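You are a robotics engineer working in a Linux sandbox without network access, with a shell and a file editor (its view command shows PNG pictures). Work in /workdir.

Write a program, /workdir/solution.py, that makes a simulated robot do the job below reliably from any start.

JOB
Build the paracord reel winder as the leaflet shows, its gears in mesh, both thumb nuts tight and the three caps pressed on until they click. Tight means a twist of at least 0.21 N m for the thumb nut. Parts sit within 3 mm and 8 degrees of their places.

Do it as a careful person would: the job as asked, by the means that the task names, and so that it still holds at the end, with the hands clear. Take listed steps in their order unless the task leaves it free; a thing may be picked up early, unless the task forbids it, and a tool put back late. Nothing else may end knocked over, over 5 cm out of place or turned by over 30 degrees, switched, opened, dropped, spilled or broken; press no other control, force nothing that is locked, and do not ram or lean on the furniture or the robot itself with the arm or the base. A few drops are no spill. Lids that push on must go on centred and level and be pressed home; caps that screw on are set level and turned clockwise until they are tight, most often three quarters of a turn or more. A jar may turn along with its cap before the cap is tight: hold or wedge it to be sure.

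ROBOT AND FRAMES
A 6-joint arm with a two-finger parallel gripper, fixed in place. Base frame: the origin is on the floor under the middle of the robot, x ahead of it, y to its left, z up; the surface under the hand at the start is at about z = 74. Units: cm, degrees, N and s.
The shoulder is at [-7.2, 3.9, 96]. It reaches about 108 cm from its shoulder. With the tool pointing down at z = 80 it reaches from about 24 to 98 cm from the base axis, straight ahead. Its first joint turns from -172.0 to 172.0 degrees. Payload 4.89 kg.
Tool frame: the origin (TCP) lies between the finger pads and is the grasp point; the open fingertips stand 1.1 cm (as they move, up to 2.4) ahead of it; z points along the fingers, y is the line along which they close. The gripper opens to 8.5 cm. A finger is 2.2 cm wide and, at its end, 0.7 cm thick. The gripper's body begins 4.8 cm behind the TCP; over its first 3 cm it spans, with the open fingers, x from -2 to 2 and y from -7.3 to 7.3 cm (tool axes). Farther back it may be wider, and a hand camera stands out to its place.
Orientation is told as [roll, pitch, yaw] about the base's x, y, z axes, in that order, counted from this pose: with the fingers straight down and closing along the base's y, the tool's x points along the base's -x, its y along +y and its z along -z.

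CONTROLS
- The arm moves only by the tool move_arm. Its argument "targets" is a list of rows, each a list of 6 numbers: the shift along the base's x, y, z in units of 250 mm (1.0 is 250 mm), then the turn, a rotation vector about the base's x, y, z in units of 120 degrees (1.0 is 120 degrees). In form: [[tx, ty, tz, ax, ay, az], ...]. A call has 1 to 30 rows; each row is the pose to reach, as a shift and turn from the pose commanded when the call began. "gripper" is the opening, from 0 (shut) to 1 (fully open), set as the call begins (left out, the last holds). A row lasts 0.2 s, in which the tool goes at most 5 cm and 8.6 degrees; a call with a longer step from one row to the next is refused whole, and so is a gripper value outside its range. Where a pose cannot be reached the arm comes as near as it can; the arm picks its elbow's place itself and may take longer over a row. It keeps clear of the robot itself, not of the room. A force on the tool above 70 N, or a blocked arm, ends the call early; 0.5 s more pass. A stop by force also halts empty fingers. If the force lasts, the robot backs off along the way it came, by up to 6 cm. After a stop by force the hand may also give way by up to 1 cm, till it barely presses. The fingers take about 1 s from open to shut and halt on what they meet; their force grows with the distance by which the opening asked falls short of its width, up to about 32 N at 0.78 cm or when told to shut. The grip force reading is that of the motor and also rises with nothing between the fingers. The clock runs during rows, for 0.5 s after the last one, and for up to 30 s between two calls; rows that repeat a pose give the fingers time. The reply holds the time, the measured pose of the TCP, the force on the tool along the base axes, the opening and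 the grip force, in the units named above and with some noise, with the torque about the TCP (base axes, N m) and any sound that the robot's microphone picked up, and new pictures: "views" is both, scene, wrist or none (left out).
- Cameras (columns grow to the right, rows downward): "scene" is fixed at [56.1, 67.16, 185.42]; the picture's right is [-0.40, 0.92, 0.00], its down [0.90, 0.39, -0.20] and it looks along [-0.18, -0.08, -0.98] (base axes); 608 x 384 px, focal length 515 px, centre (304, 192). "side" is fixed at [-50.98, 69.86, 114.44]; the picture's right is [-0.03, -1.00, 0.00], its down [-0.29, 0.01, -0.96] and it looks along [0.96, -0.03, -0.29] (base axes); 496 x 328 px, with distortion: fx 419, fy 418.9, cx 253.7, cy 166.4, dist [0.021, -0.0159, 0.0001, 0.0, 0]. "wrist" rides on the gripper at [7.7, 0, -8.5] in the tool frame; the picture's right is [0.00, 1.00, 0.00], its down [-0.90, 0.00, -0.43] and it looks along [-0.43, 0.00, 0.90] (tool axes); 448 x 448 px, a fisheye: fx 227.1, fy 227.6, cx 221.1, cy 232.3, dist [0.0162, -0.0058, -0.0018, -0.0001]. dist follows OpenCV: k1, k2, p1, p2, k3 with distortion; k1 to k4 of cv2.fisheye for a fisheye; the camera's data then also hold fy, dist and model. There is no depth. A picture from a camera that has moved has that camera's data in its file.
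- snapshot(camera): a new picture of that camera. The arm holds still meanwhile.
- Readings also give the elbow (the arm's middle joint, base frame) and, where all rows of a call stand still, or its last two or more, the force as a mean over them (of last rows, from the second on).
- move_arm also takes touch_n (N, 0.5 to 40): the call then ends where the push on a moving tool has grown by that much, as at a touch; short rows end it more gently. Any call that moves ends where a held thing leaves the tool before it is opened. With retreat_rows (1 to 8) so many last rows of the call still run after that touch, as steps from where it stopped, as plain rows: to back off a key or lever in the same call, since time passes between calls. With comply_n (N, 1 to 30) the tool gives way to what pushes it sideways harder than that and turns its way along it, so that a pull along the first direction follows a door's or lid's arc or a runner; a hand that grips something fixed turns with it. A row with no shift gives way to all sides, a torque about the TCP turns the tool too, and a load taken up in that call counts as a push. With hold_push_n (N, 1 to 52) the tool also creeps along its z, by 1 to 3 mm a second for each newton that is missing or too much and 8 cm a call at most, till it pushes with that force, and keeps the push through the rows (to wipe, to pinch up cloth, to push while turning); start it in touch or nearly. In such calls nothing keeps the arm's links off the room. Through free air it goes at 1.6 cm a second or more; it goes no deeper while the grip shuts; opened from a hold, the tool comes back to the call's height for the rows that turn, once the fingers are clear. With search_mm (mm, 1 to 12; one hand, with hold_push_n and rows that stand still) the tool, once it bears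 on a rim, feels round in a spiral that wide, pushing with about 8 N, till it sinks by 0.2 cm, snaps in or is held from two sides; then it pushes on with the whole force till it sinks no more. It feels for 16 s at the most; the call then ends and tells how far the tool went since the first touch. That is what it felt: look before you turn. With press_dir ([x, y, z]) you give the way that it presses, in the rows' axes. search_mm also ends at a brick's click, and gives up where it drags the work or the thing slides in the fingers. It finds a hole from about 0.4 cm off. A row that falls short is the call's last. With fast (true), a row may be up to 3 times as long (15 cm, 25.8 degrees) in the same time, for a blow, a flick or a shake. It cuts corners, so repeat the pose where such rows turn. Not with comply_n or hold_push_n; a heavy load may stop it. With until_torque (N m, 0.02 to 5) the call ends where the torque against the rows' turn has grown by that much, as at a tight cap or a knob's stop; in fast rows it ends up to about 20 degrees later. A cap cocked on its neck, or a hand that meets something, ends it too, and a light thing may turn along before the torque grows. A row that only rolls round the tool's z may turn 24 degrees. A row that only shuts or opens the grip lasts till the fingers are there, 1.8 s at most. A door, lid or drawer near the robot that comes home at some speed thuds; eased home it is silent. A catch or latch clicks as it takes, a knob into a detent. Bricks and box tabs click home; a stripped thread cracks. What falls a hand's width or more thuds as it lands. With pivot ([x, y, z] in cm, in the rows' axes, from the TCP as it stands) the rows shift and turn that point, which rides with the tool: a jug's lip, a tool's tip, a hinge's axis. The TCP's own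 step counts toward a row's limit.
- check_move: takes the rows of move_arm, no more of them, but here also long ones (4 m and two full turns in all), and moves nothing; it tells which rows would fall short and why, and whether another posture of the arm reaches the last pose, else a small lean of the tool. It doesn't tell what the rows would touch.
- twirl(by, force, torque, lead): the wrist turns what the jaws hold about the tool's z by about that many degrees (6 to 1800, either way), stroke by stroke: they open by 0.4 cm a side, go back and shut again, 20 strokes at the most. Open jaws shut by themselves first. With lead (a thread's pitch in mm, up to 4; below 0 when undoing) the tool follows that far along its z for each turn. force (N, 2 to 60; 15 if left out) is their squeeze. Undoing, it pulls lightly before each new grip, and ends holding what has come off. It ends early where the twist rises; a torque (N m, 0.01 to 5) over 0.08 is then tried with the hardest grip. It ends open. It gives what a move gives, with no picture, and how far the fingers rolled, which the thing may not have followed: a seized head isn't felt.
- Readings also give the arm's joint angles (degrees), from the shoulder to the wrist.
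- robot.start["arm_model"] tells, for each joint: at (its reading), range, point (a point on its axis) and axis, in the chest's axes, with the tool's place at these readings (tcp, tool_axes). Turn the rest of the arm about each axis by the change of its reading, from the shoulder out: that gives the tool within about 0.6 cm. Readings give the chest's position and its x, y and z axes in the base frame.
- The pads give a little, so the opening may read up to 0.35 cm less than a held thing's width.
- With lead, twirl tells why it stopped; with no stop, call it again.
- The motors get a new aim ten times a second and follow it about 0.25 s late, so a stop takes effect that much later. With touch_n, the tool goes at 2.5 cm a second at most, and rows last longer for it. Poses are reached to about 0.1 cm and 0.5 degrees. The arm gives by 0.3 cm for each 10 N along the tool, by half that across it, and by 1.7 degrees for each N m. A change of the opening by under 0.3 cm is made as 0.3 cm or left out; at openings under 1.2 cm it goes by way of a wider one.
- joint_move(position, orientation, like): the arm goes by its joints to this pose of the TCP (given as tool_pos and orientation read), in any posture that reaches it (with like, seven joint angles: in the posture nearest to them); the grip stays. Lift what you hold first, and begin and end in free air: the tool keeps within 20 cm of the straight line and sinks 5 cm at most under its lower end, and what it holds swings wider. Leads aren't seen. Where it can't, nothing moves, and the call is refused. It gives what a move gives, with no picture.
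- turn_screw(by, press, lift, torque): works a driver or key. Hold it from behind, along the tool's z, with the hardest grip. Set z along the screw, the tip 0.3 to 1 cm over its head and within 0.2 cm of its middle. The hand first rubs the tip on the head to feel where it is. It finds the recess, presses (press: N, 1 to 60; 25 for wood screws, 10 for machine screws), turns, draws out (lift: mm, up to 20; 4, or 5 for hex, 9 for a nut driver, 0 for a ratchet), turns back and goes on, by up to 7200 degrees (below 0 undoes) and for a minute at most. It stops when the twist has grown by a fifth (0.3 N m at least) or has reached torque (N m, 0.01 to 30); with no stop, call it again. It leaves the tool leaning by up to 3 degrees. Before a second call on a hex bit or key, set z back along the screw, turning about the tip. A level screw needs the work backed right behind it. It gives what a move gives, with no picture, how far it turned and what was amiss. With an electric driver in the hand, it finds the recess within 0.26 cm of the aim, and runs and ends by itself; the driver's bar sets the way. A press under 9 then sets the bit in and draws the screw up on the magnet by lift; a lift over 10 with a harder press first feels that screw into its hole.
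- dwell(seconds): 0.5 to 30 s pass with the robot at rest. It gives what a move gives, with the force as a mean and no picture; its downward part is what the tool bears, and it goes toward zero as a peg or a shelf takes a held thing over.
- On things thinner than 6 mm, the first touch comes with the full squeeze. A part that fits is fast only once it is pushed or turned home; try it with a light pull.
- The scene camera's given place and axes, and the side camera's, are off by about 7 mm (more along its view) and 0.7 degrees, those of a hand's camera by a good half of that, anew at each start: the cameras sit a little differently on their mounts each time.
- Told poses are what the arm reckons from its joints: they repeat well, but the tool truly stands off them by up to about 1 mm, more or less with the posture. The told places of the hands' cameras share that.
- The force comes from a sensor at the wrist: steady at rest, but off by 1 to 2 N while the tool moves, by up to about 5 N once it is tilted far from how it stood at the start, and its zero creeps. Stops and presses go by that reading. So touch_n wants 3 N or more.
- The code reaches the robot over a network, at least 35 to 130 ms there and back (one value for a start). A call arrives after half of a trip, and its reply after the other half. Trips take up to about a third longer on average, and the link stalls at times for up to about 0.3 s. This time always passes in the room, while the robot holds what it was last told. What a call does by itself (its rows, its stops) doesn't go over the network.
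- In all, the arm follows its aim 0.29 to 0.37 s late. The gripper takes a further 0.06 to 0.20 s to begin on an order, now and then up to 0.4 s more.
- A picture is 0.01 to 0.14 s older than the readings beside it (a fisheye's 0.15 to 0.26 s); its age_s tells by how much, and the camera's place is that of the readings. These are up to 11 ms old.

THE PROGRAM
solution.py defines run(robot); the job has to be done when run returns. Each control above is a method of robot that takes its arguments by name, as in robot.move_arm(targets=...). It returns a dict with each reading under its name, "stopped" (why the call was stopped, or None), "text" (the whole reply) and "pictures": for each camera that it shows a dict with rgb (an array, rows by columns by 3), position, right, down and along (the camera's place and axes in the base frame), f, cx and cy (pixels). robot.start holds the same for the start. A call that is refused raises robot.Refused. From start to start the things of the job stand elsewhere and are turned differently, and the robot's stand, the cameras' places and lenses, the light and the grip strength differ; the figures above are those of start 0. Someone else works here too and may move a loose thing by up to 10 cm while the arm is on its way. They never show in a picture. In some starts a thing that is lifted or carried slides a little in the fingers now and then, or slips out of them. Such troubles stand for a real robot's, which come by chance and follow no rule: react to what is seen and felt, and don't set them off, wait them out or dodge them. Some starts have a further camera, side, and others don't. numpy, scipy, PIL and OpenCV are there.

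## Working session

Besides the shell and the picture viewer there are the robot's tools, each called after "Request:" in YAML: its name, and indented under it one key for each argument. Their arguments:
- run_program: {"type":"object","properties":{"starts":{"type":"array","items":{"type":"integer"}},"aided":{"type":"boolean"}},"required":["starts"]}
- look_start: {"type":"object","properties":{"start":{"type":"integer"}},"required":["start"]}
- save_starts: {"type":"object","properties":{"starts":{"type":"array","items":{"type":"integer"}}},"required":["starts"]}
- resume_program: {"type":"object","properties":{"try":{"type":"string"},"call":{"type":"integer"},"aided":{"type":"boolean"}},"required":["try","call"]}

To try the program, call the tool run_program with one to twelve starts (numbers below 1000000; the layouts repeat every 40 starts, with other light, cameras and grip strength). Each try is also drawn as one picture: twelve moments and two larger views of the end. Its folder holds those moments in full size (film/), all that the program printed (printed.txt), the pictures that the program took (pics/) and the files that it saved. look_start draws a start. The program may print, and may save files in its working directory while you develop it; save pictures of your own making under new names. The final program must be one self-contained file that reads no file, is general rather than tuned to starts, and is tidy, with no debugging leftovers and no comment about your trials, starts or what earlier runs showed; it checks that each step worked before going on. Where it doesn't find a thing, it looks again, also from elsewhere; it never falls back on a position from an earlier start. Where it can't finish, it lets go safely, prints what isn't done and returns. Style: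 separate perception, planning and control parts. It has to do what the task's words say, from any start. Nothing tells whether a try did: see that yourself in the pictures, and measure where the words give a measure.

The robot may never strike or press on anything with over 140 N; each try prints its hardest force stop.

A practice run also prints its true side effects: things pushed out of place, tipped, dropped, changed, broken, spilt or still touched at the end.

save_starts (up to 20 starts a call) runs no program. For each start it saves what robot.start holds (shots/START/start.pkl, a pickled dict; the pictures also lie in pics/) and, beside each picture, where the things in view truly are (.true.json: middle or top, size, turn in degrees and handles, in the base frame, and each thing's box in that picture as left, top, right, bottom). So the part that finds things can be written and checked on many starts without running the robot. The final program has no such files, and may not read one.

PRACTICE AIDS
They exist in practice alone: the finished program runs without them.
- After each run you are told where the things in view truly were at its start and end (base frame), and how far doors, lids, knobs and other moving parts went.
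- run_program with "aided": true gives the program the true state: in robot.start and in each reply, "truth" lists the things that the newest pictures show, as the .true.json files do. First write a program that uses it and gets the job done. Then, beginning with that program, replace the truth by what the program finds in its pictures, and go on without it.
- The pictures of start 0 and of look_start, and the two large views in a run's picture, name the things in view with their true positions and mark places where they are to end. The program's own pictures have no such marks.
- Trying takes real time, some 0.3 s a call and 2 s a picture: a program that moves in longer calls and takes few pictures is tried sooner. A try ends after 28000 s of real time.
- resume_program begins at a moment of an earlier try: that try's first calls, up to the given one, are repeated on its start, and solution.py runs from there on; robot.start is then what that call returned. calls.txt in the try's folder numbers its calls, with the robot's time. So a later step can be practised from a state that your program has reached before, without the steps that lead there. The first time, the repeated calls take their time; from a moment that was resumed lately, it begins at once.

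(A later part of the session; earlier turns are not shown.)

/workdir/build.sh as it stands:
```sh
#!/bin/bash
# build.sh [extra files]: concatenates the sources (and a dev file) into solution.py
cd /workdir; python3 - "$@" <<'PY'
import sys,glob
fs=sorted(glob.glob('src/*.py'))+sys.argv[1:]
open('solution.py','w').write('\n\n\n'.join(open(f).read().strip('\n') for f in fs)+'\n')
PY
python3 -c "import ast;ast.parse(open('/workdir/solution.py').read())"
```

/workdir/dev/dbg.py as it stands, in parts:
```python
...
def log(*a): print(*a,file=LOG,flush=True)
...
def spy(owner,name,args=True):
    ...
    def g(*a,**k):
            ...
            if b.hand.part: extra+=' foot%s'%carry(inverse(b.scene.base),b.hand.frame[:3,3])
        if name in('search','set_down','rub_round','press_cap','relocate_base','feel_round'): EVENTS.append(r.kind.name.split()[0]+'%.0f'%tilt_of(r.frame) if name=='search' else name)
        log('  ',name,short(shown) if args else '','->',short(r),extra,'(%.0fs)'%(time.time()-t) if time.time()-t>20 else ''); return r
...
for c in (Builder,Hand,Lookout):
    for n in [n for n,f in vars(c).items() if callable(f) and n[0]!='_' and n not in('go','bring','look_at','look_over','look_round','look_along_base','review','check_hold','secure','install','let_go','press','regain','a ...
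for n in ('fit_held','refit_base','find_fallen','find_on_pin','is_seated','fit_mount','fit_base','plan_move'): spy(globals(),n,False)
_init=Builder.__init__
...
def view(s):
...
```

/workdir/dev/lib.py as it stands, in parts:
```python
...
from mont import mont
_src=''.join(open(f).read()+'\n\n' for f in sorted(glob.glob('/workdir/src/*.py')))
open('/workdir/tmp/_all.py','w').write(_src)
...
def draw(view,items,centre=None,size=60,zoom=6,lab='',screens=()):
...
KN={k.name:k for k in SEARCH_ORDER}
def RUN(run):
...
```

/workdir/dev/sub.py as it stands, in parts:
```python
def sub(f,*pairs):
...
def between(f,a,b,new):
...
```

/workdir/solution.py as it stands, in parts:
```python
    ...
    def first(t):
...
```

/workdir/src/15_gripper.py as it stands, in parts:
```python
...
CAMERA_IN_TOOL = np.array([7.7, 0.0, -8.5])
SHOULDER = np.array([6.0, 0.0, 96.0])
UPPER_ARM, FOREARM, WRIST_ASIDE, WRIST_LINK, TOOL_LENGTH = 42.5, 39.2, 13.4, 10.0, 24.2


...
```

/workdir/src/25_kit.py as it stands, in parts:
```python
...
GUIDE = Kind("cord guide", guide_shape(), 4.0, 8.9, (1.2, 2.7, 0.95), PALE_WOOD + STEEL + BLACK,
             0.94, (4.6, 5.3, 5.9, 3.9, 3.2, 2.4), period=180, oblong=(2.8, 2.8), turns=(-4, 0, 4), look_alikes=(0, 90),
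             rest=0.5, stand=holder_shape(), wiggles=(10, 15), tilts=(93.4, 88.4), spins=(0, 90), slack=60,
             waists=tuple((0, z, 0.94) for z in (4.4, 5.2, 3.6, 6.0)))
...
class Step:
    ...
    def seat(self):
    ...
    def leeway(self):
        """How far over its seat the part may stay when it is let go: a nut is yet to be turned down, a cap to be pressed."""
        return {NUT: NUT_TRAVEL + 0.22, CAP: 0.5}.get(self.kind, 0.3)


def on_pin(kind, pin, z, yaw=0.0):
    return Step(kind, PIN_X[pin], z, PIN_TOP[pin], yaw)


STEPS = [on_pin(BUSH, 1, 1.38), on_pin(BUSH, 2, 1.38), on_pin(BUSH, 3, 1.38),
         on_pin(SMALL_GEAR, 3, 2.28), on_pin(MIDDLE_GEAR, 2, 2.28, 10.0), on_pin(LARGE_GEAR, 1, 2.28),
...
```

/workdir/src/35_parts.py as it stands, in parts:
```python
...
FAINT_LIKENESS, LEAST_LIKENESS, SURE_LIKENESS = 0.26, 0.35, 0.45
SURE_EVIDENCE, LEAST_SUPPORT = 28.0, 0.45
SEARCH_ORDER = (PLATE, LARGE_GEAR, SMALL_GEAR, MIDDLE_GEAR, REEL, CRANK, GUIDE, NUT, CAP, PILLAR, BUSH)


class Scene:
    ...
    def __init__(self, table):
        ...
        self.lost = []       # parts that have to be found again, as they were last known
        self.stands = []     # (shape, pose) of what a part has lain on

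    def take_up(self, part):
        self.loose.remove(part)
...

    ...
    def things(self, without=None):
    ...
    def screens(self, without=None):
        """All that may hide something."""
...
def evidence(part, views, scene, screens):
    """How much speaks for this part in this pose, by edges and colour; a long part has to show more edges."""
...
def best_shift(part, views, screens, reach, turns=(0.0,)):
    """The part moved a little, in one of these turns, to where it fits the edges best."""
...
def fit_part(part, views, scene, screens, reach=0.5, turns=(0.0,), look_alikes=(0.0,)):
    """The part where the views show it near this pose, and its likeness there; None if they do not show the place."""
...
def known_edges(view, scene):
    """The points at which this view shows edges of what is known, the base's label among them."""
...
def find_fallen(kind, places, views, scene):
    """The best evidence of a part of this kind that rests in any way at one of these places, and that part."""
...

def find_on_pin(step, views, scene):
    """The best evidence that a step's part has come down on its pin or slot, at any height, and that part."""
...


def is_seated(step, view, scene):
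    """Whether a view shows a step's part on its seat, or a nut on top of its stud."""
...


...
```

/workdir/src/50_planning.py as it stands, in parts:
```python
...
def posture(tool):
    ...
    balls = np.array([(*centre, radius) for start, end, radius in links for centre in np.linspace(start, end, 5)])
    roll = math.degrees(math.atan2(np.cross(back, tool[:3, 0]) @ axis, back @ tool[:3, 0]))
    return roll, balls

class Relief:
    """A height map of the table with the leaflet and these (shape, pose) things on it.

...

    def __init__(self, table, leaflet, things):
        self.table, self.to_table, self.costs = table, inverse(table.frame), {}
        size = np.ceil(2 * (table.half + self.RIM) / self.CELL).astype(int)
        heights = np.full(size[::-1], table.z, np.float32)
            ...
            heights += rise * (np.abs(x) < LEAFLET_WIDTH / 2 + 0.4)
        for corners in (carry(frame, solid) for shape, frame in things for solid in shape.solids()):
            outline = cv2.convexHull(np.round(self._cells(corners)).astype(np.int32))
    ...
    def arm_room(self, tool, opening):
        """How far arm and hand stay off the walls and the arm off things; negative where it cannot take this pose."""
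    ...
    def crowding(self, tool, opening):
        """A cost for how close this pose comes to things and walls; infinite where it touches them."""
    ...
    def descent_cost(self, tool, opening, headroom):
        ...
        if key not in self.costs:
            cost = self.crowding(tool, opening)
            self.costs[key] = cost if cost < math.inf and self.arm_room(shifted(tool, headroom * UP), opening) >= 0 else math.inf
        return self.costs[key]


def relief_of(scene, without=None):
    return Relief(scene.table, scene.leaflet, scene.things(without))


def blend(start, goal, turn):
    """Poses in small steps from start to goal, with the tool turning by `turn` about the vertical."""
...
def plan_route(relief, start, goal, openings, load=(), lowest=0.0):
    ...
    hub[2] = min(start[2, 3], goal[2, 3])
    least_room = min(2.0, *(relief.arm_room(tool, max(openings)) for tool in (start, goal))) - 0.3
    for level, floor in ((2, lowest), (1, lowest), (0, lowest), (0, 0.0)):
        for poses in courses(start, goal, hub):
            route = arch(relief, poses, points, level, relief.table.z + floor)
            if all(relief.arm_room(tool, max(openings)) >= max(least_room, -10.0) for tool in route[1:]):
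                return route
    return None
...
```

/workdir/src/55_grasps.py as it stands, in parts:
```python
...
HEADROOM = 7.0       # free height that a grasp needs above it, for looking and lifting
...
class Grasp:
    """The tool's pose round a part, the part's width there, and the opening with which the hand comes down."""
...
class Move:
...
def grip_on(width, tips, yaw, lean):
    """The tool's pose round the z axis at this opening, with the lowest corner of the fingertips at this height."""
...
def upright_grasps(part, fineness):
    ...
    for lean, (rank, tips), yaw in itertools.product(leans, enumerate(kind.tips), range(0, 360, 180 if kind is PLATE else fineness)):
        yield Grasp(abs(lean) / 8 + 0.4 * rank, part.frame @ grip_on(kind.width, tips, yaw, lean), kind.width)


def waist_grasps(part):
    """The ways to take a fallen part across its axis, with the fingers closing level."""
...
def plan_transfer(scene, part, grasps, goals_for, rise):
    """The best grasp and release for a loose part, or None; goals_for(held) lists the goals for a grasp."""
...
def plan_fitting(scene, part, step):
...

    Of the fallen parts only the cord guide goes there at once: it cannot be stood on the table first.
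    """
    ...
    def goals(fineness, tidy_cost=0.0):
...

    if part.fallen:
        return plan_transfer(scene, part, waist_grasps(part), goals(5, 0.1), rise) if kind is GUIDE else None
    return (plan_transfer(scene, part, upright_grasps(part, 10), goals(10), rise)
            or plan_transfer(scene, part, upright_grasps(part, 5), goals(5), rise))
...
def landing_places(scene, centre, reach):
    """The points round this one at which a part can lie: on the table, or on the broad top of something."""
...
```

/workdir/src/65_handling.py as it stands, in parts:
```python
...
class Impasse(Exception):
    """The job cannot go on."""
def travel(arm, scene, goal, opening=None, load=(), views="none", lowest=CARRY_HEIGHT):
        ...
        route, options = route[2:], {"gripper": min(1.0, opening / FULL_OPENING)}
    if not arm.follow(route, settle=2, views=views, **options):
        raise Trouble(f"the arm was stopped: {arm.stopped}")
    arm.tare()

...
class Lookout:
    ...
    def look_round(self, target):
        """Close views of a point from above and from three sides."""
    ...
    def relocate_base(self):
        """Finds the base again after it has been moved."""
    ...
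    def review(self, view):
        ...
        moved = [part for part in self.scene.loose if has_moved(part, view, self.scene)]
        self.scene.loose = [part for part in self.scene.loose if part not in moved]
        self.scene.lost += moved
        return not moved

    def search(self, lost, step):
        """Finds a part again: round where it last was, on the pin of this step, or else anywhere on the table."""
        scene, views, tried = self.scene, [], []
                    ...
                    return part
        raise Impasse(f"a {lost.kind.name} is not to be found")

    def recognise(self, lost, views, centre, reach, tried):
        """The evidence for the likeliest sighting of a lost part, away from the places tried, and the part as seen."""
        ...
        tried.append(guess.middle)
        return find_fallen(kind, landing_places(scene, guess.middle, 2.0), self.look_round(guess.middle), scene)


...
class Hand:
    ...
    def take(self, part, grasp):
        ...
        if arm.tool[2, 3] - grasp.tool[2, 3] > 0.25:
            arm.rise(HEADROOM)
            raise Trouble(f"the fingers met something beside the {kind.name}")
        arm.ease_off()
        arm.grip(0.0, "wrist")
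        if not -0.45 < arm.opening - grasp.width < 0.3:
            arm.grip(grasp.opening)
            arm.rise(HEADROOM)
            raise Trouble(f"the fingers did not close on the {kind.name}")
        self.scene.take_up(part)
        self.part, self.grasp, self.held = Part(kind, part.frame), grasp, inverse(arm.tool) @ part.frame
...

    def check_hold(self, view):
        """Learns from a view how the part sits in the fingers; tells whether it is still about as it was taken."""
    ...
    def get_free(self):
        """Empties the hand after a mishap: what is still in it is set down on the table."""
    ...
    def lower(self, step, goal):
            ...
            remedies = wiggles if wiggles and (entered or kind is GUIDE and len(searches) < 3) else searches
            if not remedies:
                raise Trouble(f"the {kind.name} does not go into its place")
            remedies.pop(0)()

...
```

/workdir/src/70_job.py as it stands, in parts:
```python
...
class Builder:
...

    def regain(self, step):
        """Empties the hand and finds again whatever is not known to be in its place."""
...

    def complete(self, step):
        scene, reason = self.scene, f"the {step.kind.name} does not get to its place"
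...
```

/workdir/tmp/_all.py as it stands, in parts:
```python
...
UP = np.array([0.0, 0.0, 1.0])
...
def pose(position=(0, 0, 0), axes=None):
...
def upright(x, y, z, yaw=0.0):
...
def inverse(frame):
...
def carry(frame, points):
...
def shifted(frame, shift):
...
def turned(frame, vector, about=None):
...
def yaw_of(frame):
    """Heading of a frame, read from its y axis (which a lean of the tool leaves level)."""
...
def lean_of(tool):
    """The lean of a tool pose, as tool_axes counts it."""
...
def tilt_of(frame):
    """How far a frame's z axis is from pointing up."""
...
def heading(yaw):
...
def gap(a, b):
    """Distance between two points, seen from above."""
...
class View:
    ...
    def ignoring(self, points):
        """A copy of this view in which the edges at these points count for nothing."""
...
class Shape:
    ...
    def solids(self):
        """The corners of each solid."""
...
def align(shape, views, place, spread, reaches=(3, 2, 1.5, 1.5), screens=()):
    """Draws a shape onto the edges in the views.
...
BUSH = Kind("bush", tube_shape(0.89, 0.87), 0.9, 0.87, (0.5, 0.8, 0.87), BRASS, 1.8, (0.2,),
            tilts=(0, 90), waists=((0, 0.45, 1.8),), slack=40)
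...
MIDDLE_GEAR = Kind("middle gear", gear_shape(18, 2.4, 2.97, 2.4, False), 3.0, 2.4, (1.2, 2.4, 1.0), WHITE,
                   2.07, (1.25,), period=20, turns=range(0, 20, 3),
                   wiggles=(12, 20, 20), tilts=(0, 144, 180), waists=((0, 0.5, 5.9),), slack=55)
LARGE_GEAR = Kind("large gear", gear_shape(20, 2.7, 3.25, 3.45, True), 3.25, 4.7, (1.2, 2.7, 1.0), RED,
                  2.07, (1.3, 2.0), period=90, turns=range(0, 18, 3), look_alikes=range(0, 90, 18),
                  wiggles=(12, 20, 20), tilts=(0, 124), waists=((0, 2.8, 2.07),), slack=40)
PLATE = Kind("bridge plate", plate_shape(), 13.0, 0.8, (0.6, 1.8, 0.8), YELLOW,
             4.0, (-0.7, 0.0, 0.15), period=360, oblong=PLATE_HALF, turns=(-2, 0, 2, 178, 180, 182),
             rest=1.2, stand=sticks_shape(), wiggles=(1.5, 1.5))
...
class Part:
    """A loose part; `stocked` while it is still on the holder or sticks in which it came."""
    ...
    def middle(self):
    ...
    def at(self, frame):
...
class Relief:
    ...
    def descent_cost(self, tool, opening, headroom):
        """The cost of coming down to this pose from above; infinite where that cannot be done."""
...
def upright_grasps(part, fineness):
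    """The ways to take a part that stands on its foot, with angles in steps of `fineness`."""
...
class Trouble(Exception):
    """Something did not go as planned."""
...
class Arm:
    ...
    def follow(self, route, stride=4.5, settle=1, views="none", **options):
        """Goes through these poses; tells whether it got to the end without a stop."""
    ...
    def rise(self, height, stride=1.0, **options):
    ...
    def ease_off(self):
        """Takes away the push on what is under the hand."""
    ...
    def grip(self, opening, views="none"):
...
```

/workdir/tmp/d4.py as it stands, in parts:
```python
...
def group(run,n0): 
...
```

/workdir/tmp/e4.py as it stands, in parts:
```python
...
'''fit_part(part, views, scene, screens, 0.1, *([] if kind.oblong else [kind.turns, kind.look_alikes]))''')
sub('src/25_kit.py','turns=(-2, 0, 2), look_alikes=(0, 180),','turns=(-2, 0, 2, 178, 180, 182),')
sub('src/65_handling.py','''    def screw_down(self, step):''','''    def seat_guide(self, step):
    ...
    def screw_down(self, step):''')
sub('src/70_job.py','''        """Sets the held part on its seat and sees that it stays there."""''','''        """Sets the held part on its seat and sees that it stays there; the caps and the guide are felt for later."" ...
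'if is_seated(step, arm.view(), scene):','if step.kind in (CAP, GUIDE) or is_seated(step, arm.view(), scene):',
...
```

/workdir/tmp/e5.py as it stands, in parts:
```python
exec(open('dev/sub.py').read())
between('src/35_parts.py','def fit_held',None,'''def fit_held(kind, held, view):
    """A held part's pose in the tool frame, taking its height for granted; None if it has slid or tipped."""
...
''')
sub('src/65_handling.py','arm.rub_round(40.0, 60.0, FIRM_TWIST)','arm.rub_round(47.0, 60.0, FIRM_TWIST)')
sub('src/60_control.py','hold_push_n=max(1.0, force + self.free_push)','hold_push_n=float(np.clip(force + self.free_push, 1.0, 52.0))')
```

View /workdir/tmp/v1.png

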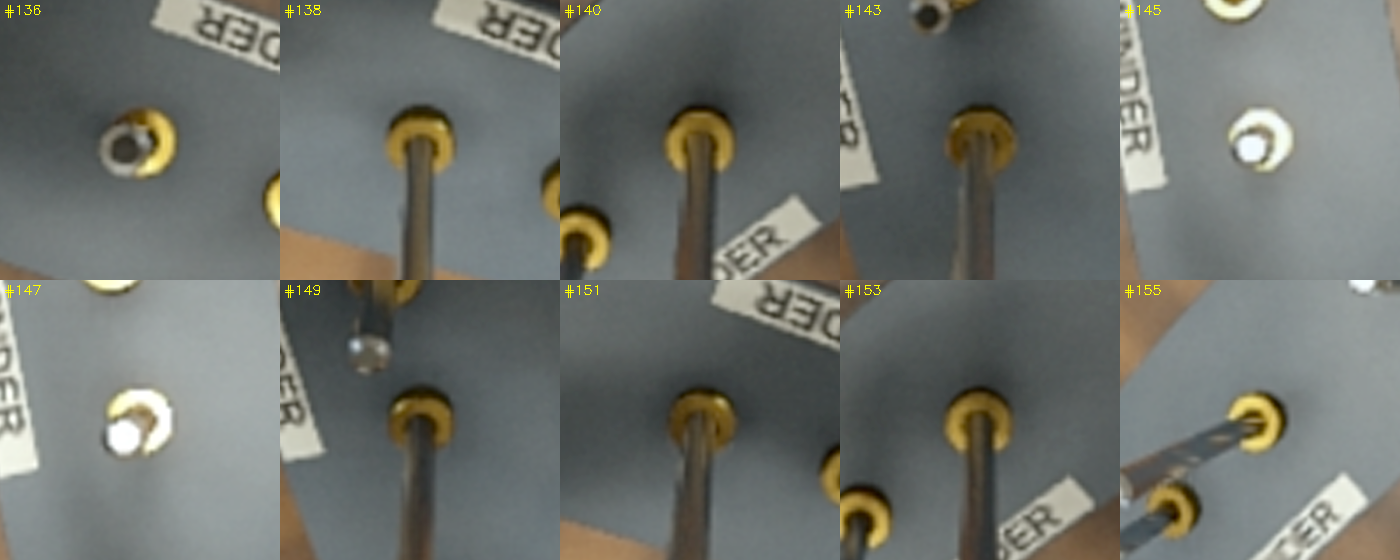

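```bash
cd /workdir && cp -r src bak/src_027 && cat > tmp/e1.py <<'EOF'
exec(open('dev/sub.py').read())
sub('src/15_gripper.py','''SHOULDER = np.array([6.0, 0.0, 96.0])
''','''SHOULDER = np.array([6.0, 0.0, 96.0])
MAST, MAST_RADIUS = np.array([-8.0, -16.6]), 4.7     # the post on the robot's stand
''')
sub('src/50_planning.py','''    roll = math.degrees(math.atan2(np.cross(back''','''    if (np.linalg.norm(balls[:, :2] - MAST, axis=1) - balls[:, 3]).min() < MAST_RADIUS:
        return None
    roll = math.degrees(math.atan2(np.cross(back''',
'''    def __init__(self, table, leaflet, things):
        self.table, self.to_table, self.costs = table, inverse(table.frame), {}
''','''    def __init__(self, scene, without=None):
        table, leaflet = scene.table, scene.leaflet
        self.table, self.to_table, self.blocked, self.costs = table, inverse(table.frame), scene.blocked, {}
''',
'for shape, frame in things for solid','for shape, frame in scene.things(without) for solid',
'''"""A height map of the table with the leaflet and these (shape, pose) things on it.''','''"""A height map of the table with all that is on it, if wished without one part or step.''',
'''            cost = self.crowding(tool, opening)
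''','''            cost = self.crowding(tool, opening)
            cost += sum(4.0 * (tool[:3, 1] @ other[:3, 1]) ** 6 for other in self.blocked if gap(tool[:3, 3], other[:3, 3]) < 2.0)
''',
'''def relief_of(scene, without=None):
    return Relief(scene.table, scene.leaflet, scene.things(without))


''','',
'''    least_room = min(2.0, *(relief.arm_room(tool, max(openings)) for tool in (start, goal))) - 0.3
''','''    at_start, at_goal = (relief.arm_room(tool, max(openings)) for tool in (start, goal))
    least_room = min(2.0, at_goal, at_start if at_start > -10.0 else 0.0) - 0.3
''',
'''            if all(relief.arm_room(tool, max(openings)) >= max(least_room, -10.0) for tool in route[1:]):
''','''            checked = route[1:] if at_start > -10.0 else [tool for tool in route if gap(tool[:3, 3], start[:3, 3]) > 8.0]
            if all(relief.arm_room(tool, max(openings)) >= max(least_room, -10.0) for tool in checked):
''')
import re,glob
for f in glob.glob('src/*.py')+glob.glob('dev/*.py'):
    s=open(f).read()
    if 'relief_of(' in s: open(f,'w').write(s.replace('relief_of(','Relief('))
sub('src/35_parts.py','''        self.stands = []     # (shape, pose) of what a part has lain on
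''','''        self.missing = []    # lost parts that a search has not found
        self.stands = []     # (shape, pose) of what a part has lain on
        self.blocked = []    # poses of the tool at which it has been held up
''')
EOF
python3 tmp/e1.py && cat dev/sub.py && grep -n "Relief(" src/*.py | wc -l
cat > tmp/p1.py <<'EOF'
exec(open('/workdir/dev/lib.py').read())
import time
def propped(part, views, scene, screens):
    shape, found = part.kind.shape, []
    corners = np.vstack(shape.solids())
    floor = carry(part.frame, corners)[:, 2].min()
    starts = [shifted(part.frame, lift * UP) for lift in (0.0, 0.7, 1.4)]
    for yaw, prop in itertools.product(range(0, 360, 45), (0.7, 1.4, 2.2)):
        axis = heading(yaw_of(part.frame) + yaw)
        tilt = math.degrees(math.atan2(prop, 0.8 * np.ptp(carry(part.frame, corners) @ np.cross(UP, axis))))
        frame = turned(part.frame, tilt * axis, part.middle)
        starts.append(shifted(frame, (floor - carry(frame, corners)[:, 2].min()) * UP))
    for start in starts:
        option = best_shift(part.at(start), views, screens, 0.8)
        def place(values, _=None, option=option):
            return shifted(turned(option.frame, values[3:], option.middle), values[:3])
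        values, _ = align(shape, views, place, (0.3, 0.3, 0.3, 5, 5, 5), (5, 3, 2, 1.5), screens)
        option = part.at(place(values))
        found.append((evidence(option, views, scene, screens), option))
    return sorted(found, key=lambda o: -o[0])
ims=[]
for run,n,kind,pos,yaw in (('027_start2',263,LARGE_GEAR,(27.61,68.07,74.02),12.2),('027_start6',267,LARGE_GEAR,(35.32,64.88,74.06),23.7),('027_start1',381,PLATE,(43.14,45.91,74.09),-39.2),('027_start7',258,MIDDLE_GEAR,(32.54,79.36,74.01),7.1),('027_start3',154,BUSH,(78.58,10.11,74.05),0)):
    R=[x for x in RUN(run) if x[0]['n']<=n][-4:]; sc=R[-1][2]; views=[x[1] for x in R]
    part=Part(kind,upright(*pos,yaw)); t=time.time()
    vs=[v.ignoring(known_edges(v,sc)) for v in views]
    F=propped(part,vs,sc,sc.screens())
    print(run,'%.0f'%evidence(part,vs,sc,sc.screens()),[('%.0f'%e,'%.0f'%tilt_of(p.frame),p.middle.round(2).tolist()) for e,p in F[:4]],'%.1fs'%(time.time()-t))
    ims.append(np.hstack([draw(v,[(kind.shape,F[0][1].frame)],part.middle,150 if kind is PLATE else 60,1 if kind is PLATE else 2.5) for v in views]))
cv2.imwrite('/workdir/tmp/v1.png',np.vstack(ims[:3]))
EOF
OMP_NUM_THREADS=1 python3 tmp/p1.py
```

```text
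def sub(f,*pairs):
    f='/workdir/'+f; s=open(f).read()
    for a,b in zip(pairs[::2],pairs[1::2]):
        assert s.count(a)>=1,(f,a)
        s=s.replace(a,b)
    open(f,'w').write(s)
def between(f,a,b,new):
    f='/workdir/'+f; s=open(f).read(); i=s.index(a); j=s.index(b,i+1) if b else len(s)
    open(f,'w').write(s[:i]+new+s[j:])
10
027_start2 50 [('175', '15', [27.88, 67.71, 77.03]), ('141', '15', [27.95, 67.75, 77.06]), ('114', '8', [28.03, 67.54, 76.76]), ('113', '9', [28.04, 67.57, 76.8])] 4.0s
027_start6 47 [('198', '18', [35.01, 64.67, 77.19]), ('198', '18', [35.02, 64.67, 77.19]), ('154', '16', [35.1, 64.65, 77.17]), ('104', '9', [35.32, 64.75, 76.86])] 5.1s
027_start1 134 [('618', '8', [43.4, 45.84, 75.87]), ('618', '8', [43.4, 45.84, 75.87]), ('618', '8', [43.4, 45.84, 75.87]), ('618', '8', [43.4, 45.84, 75.87])] 7.7s
027_start7 313 [('318', '0', [32.55, 79.36, 75.19]), ('318', '0', [32.55, 79.36, 75.19]), ('318', '0', [32.55, 79.36, 75.19]), ('318', '0', [32.55, 79.36, 75.19])] 4.7s
027_start3 55 [('66', '5', [78.57, 10.1, 74.35]), ('65', '14', [78.44, 10.1, 74.41]), ('64', '8', [78.52, 10.06, 74.35]), ('63', '7', [78.6, 10.09, 74.4])] 2.8s
```

View /workdir/tmp/v1.png

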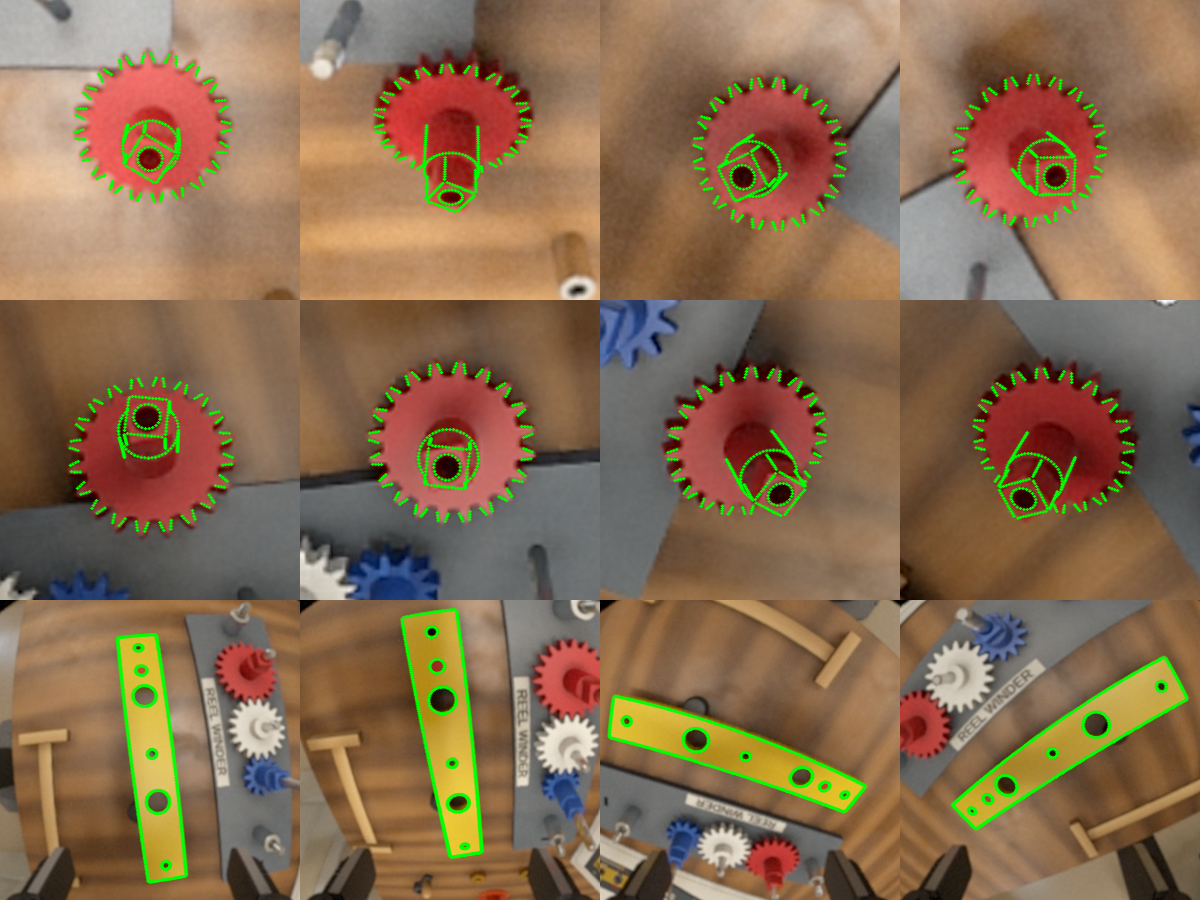

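```bash
cd /workdir && cat > tmp/e2.py <<'EOF'
exec(open('dev/sub.py').read())
between('src/35_parts.py','def find_on_pin','def is_seated','''def find_propped(part, views, scene):
    """The best evidence that a part rests near this pose, but on top of something or with one side on it, and that part."""
    screens, shape, found = scene.screens(), part.kind.shape, []
    views = [view.ignoring(known_edges(view, scene)) for view in views]
    corners = np.vstack(shape.solids())
    floor = carry(part.frame, corners)[:, 2].min()
    starts = [shifted(part.frame, prop * UP) for prop in PROP_HEIGHTS]
    for turn, prop in itertools.product(range(0, 360, 45), PROP_HEIGHTS):
        axis = heading(yaw_of(part.frame) + turn)
        span = 0.8 * np.ptp(carry(part.frame, corners) @ np.cross(UP, axis))
        frame = turned(part.frame, math.degrees(math.atan2(prop, span)) * axis, part.middle)
        starts.append(shifted(frame, (floor - carry(frame, corners)[:, 2].min()) * UP))

    def fitted(start):
        def place(values, _=None):
            return shifted(turned(start.frame, values[3:], start.middle), values[:3])

        return part.at(place(align(shape, views, place, (0.3, 0.3, 0.3, 5, 5, 5), (5, 3, 2, 1.5), screens)[0]))

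    for start in starts:
        option = fitted(best_shift(part.at(start), views, screens, 0.8))
        found.append((evidence(option, views, scene, screens) / PROPPED_DOUBT, option))
    return max(found, key=lambda option: option[0])


def find_on_pin(step, views, scene):
    """The best evidence that a step's part has come down on its pin or slot, at any height, and that part."""
    kind, screens, found = step.kind, scene.screens(), [(0.0, None)]
    turns, look_alikes = ((0,), (0,)) if kind.oblong else (kind.turns, kind.look_alikes)
    for height in np.arange(0.0, step.entry - step.z, 0.25):
        part = Part(kind, scene.base @ shifted(step.seat, height * UP))
        part, score = fit_part(part, views, scene, screens, 0.1, turns, look_alikes)
        if score > LEAST_LIKENESS:
            found.append((evidence(part, views, scene, screens) / ON_PIN_DOUBT, part))
    return max(found, key=lambda option: option[0])


''')
sub('src/35_parts.py','''SURE_EVIDENCE, LEAST_SUPPORT = 28.0, 0.45
''','''SURE_EVIDENCE, LEAST_SUPPORT = 28.0, 0.45
ON_PIN_DOUBT, PROPPED_DOUBT = 0.55, 1.6      # the freer a pose is, the more evidence it needs
PROP_HEIGHTS = (0.7, 1.4, 2.2)
''')
sub('src/55_grasps.py','''    if part.fallen:
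        return plan_transfer(scene, part, waist_grasps(part), goals(5, 0.1), rise) if kind is GUIDE else None
''','''    if part.fallen and kind is GUIDE:
        return plan_transfer(scene, part, waist_grasps(part), goals(5, 0.1), rise)
    if tilt_of(part.frame) > 1.0:
        return None
''','''        yield Grasp(abs(lean) / 8 + 0.4 * rank, part.frame @ grip_on(kind.width, tips, yaw, lean), kind.width)
''','''        tool = part.frame @ grip_on(kind.width, tips, yaw, lean)
        yield Grasp(abs(lean) / 8 + 0.4 * rank + round(10 * abs(tool[2, 1]), 1), tool, kind.width)
''','''    Of the fallen parts only the cord guide goes there at once: it cannot be stood on the table first.''',
'''    Of the parts that do not stand level only the cord guide goes there at once: it cannot be stood on the table first.''')
sub('src/65_handling.py','''        """Finds a part again: round where it last was, on the pin of this step, or else anywhere on the table."""''',
'''        """Finds a part again: round where it last was, on the pin of this step, or else anywhere on the table; or None."""''',
'''        raise Impasse(f"a {lost.kind.name} is not to be found")

    def recognise''','''        return None

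    def recognise''',
'''        return find_fallen(kind, landing_places(scene, guess.middle, 2.0), self.look_round(guess.middle), scene)
''','''        close = self.look_round(guess.middle)
        score, part = find_fallen(kind, landing_places(scene, guess.middle, 2.0), close, scene)
        return max((score, part), find_propped(part, close, scene), key=lambda find: find[0]) if part else (0.0, None)
''',
'''    if not arm.follow(route, settle=2, views=views, **options):
''','''    if not arm.follow(route, settle=2, views=views, **options):
        scene.blocked.append(goal)
''',
'''            arm.rise(HEADROOM)
            raise Trouble(f"the fingers met something beside the {kind.name}")
        arm.ease_off()
        arm.grip(0.0, "wrist")
        if not -0.45 < arm.opening - grasp.width < 0.3:
            arm.grip(grasp.opening)
            arm.rise(HEADROOM)
            raise Trouble(f"the fingers did not close on the {kind.name}")
''','''            self.give_up(part, grasp, f"the fingers did not get down round the {kind.name}")
        arm.ease_off()
        arm.grip(0.0, "wrist")
        if not -0.45 < arm.opening - grasp.width < 0.3:
            arm.grip(grasp.opening)
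            self.give_up(part, grasp, f"the fingers did not close on the {kind.name}")
''',
'''    def check_hold(self''','''    def give_up(self, part, grasp, reason):
        """Backs off from a grasp that has failed; the part has to be looked at anew."""
        self.scene.blocked.append(grasp.tool)
        self.scene.lose([part])
        self.arm.rise(HEADROOM)
        raise Trouble(reason)

    def check_hold(self''',
'''        self.scene.loose = [part for part in self.scene.loose if part not in moved]
        self.scene.lost += moved
''','''        self.scene.lose(moved)
''',
'''            if not remedies:
''','''            if not remedies:
                self.scene.blocked.append(arm.aim)
''')
sub('src/35_parts.py','''    def take_up(self''','''    def lose(self, parts):
        self.loose = [part for part in self.loose if part not in parts]
        self.lost += parts

    def take_up(self''')
between('src/70_job.py','    def regain(self','    def complete(self','''    def find_lost(self, step):
        """Looks for each part that is not known to be in its place; that of this step may turn out to be on its seat."""
        scene = self.scene
        while scene.lost:
            part = self.lookout.search(scene.lost[0], step)
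            lost = scene.lost.pop(0)
            if part is None:
                scene.missing.append(lost)
            elif step.holds(part.kind, inverse(scene.base) @ part.frame):
                scene.built[step] = step.seat
            else:
                scene.loose.append(part)

    def regain(self, step):
        """Empties the hand and brings the scene up to date; a missing part is looked for again once it is needed."""
        scene = self.scene
        if self.hand.part:
            self.hand.get_free()
        if self.base_moved:
            self.lookout.relocate_base()
            self.base_moved = False
        for _ in range(2):
            self.find_lost(step)
            if step in scene.built or any(part.kind is step.kind for part in scene.loose):
                return
            scene.lost, scene.missing = scene.missing, []
        raise Impasse(f"a {step.kind.name} is not to be found")

''')
sub('src/25_kit.py','''.get(self.kind, 0.3)

''','''.get(self.kind, 0.3)

    def holds(self, kind, frame):
        """Whether a part of this kind, in this pose on the base, is in this step's place."""
        x, y, z = carry(inverse(self.seat), frame[:3, 3])
        return kind is self.kind and tilt_of(frame) < 8 and math.hypot(x, y) < 0.3 and -0.2 < z < self.leeway

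''')
sub('dev/dbg.py',"'find_fallen',","'find_fallen','find_propped',","EVENTS.append(r.kind.name.split()[0]+'%.0f'%tilt_of(r.frame) if name=='search' else name)","EVENTS.append((r.kind.name.split()[0]+'%.0f'%tilt_of(r.frame) if r else 'NOTFOUND') if name=='search' else name)","'regain','advance'","'regain','advance','find_lost','give_up'")
EOF
python3 tmp/e2.py && cat > tmp/p2.py <<'EOF'
exec(open('/workdir/dev/lib.py').read())
import re,time
runs=sorted(os.path.basename(d) for d in glob.glob('/workdir/runs/02[4567]_*'))[int(sys.argv[1])::2]
for run in runs:
    L=open(f'/workdir/runs/{run}/log.txt').read().splitlines(); R=None
    for i,l in enumerate(L):
        m=re.match(r'   search .* -> ([a-z ]+)\[([^\]]*)\]/(-?[\d.]+)(\S*) t\d+ #(\d+)',l)
        if not m or 'find_fallen' not in L[i-2]: continue
        k=KN[m.group(1)]; pos=np.array(m.group(2).split(),float); n=int(m.group(5))
        R=R or RUN(run); X=[x for x in R if x[0]['n']<=n][-4:]; sc=X[-1][2]; views=[x[1] for x in X]
        e,p=find_fallen(k,landing_places(sc,pos,max(2.0,k.height/2+1)),views,sc)
        if p is None: continue
        e2,q=find_propped(p,views,sc)
        print(run,n,k.name,'%.0f t%.0f'%(e,tilt_of(p.frame)),'-> x%.2f t%.0f dz%.2f'%(e2*1.6/e,tilt_of(q.frame),q.middle[2]-p.middle[2]),flush=True)
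EOF
(OMP_NUM_THREADS=1 timeout 570 python3 tmp/p2.py 0 > tmp/p2_0.txt 2>&1 & OMP_NUM_THREADS=1 timeout 570 python3 tmp/p2.py 1 > tmp/p2_1.txt 2>&1; wait); cat tmp/p2_?.txt | wc -l; cat tmp/p2_?.txt | awk '{for(i=1;i<=NF;i++) if($i ~ /^x[0-9]/) print substr($i,2), $0}' | sort -rn | head -22; tail -n2 tmp/p2_?.txt
```

```text
109
13.78 024_start10 69 bush 1 t90 -> x13.78 t28 dz-0.76
4.54 027_start1 381 bridge plate 136 t0 -> x4.54 t8 dz1.39
3.85 025_start40 69 bush 7 t0 -> x3.85 t14 dz-0.06
3.81 027_start6 267 large gear 52 t0 -> x3.81 t18 dz0.79
3.67 026_start31 137 bush 11 t90 -> x3.67 t9 dz-0.54
3.42 027_start6 215 middle gear 12 t144 -> x3.42 t146 dz1.32
2.40 026_start29 285 thumb nut 6 t90 -> x2.40 t80 dz2.11
2.32 027_start7 204 bush 7 t90 -> x2.32 t30 dz-0.68
2.20 027_start12 224 middle gear 115 t0 -> x2.20 t11 dz0.48
2.16 024_start14 394 cap 0 t90 -> x2.16 t89 dz-0.00
2.04 027_start12 163 bush 14 t0 -> x2.04 t29 dz-0.29
1.99 027_start2 352 large gear 90 t0 -> x1.99 t13 dz0.60
1.89 027_start2 263 large gear 91 t0 -> x1.89 t15 dz0.67
1.86 026_start39 85 bush 10 t90 -> x1.86 t10 dz-0.43
1.79 027_start2 281 large gear 63 t0 -> x1.79 t14 dz0.76
1.72 026_start29 85 bush 4 t0 -> x1.72 t27 dz-0.31
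1.70 027_start7 235 small gear 8 t109 -> x1.70 t114 dz-0.05
1.63 025_start22 415 cord guide 7 t93 -> x1.63 t92 dz-0.12
1.62 025_start45 445 cord guide 17 t88 -> x1.62 t91 dz0.06
1.50 027_start6 244 middle gear 22 t144 -> x1.50 t160 dz-0.32
1.38 024_start16 458 cord guide 44 t88 -> x1.38 t88 dz-0.04
1.34 027_start3 97 bush 67 t0 -> x1.34 t0 dz-0.13
==> tmp/p2_0.txt <==
027_start6 244 middle gear 22 t144 -> x1.50 t160 dz-0.32
027_start6 267 large gear 52 t0 -> x3.81 t18 dz0.79

==> tmp/p2_1.txt <==
027_start7 235 small gear 8 t109 -> x1.70 t114 dz-0.05
027_start7 258 middle gear 314 t0 -> x1.01 t0 dz-0.02
```

```bash
cd /workdir && (OMP_NUM_THREADS=1 timeout 500 python3 dev/feas.py 12 14 4 30 19 24 1 &  cat > tmp/c1.py <<'EOF'
exec(open('/workdir/dev/lib.py').read())
import time
R=RUN('027_start3'); r,v,sc=R[-2]
p=[p for p in sc.loose if p.kind is BUSH]; print([q.position for q in p])
if not p: p=[Part(BUSH,pose((78.58,10.11,74.05)))]; sc.loose+=p
p=p[0]; relief=Relief(sc,p); n=0
for g in upright_grasps(p,5):
    for off in (0,-0.35,0.35,-0.7,0.7):
      for op in (2.8,2.3):
        tool=shifted(g.tool,off*heading(yaw_of(g.tool)))
        c=relief.descent_cost(tool,op,HEADROOM)
        if c<math.inf: print(off,op,round(yaw_of(tool)-yaw_of(sc.base)),round(lean_of(tool)),round(c,1),end='; '); n+=1
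print(n)
EOF
OMP_NUM_THREADS=1 python3 tmp/c1.py | cut -c1-1500; wait)
```

```text
12 6s cap:-30/6.6 cap:-40/5.0
[]
0
14 5s 
4 5s 
30 8s cord guide:-30/7.0
19 9s cord guide:40/7.9
24 6s 
1 5s 
```

```bash
cd /workdir && ./build.sh dev/dbg.py dev/inject.py && python3 -c "import ast;ast.parse(open('solution.py').read())" && python3 -m pyflakes solution.py 2>/dev/null | head
```

```text
(no output)
```

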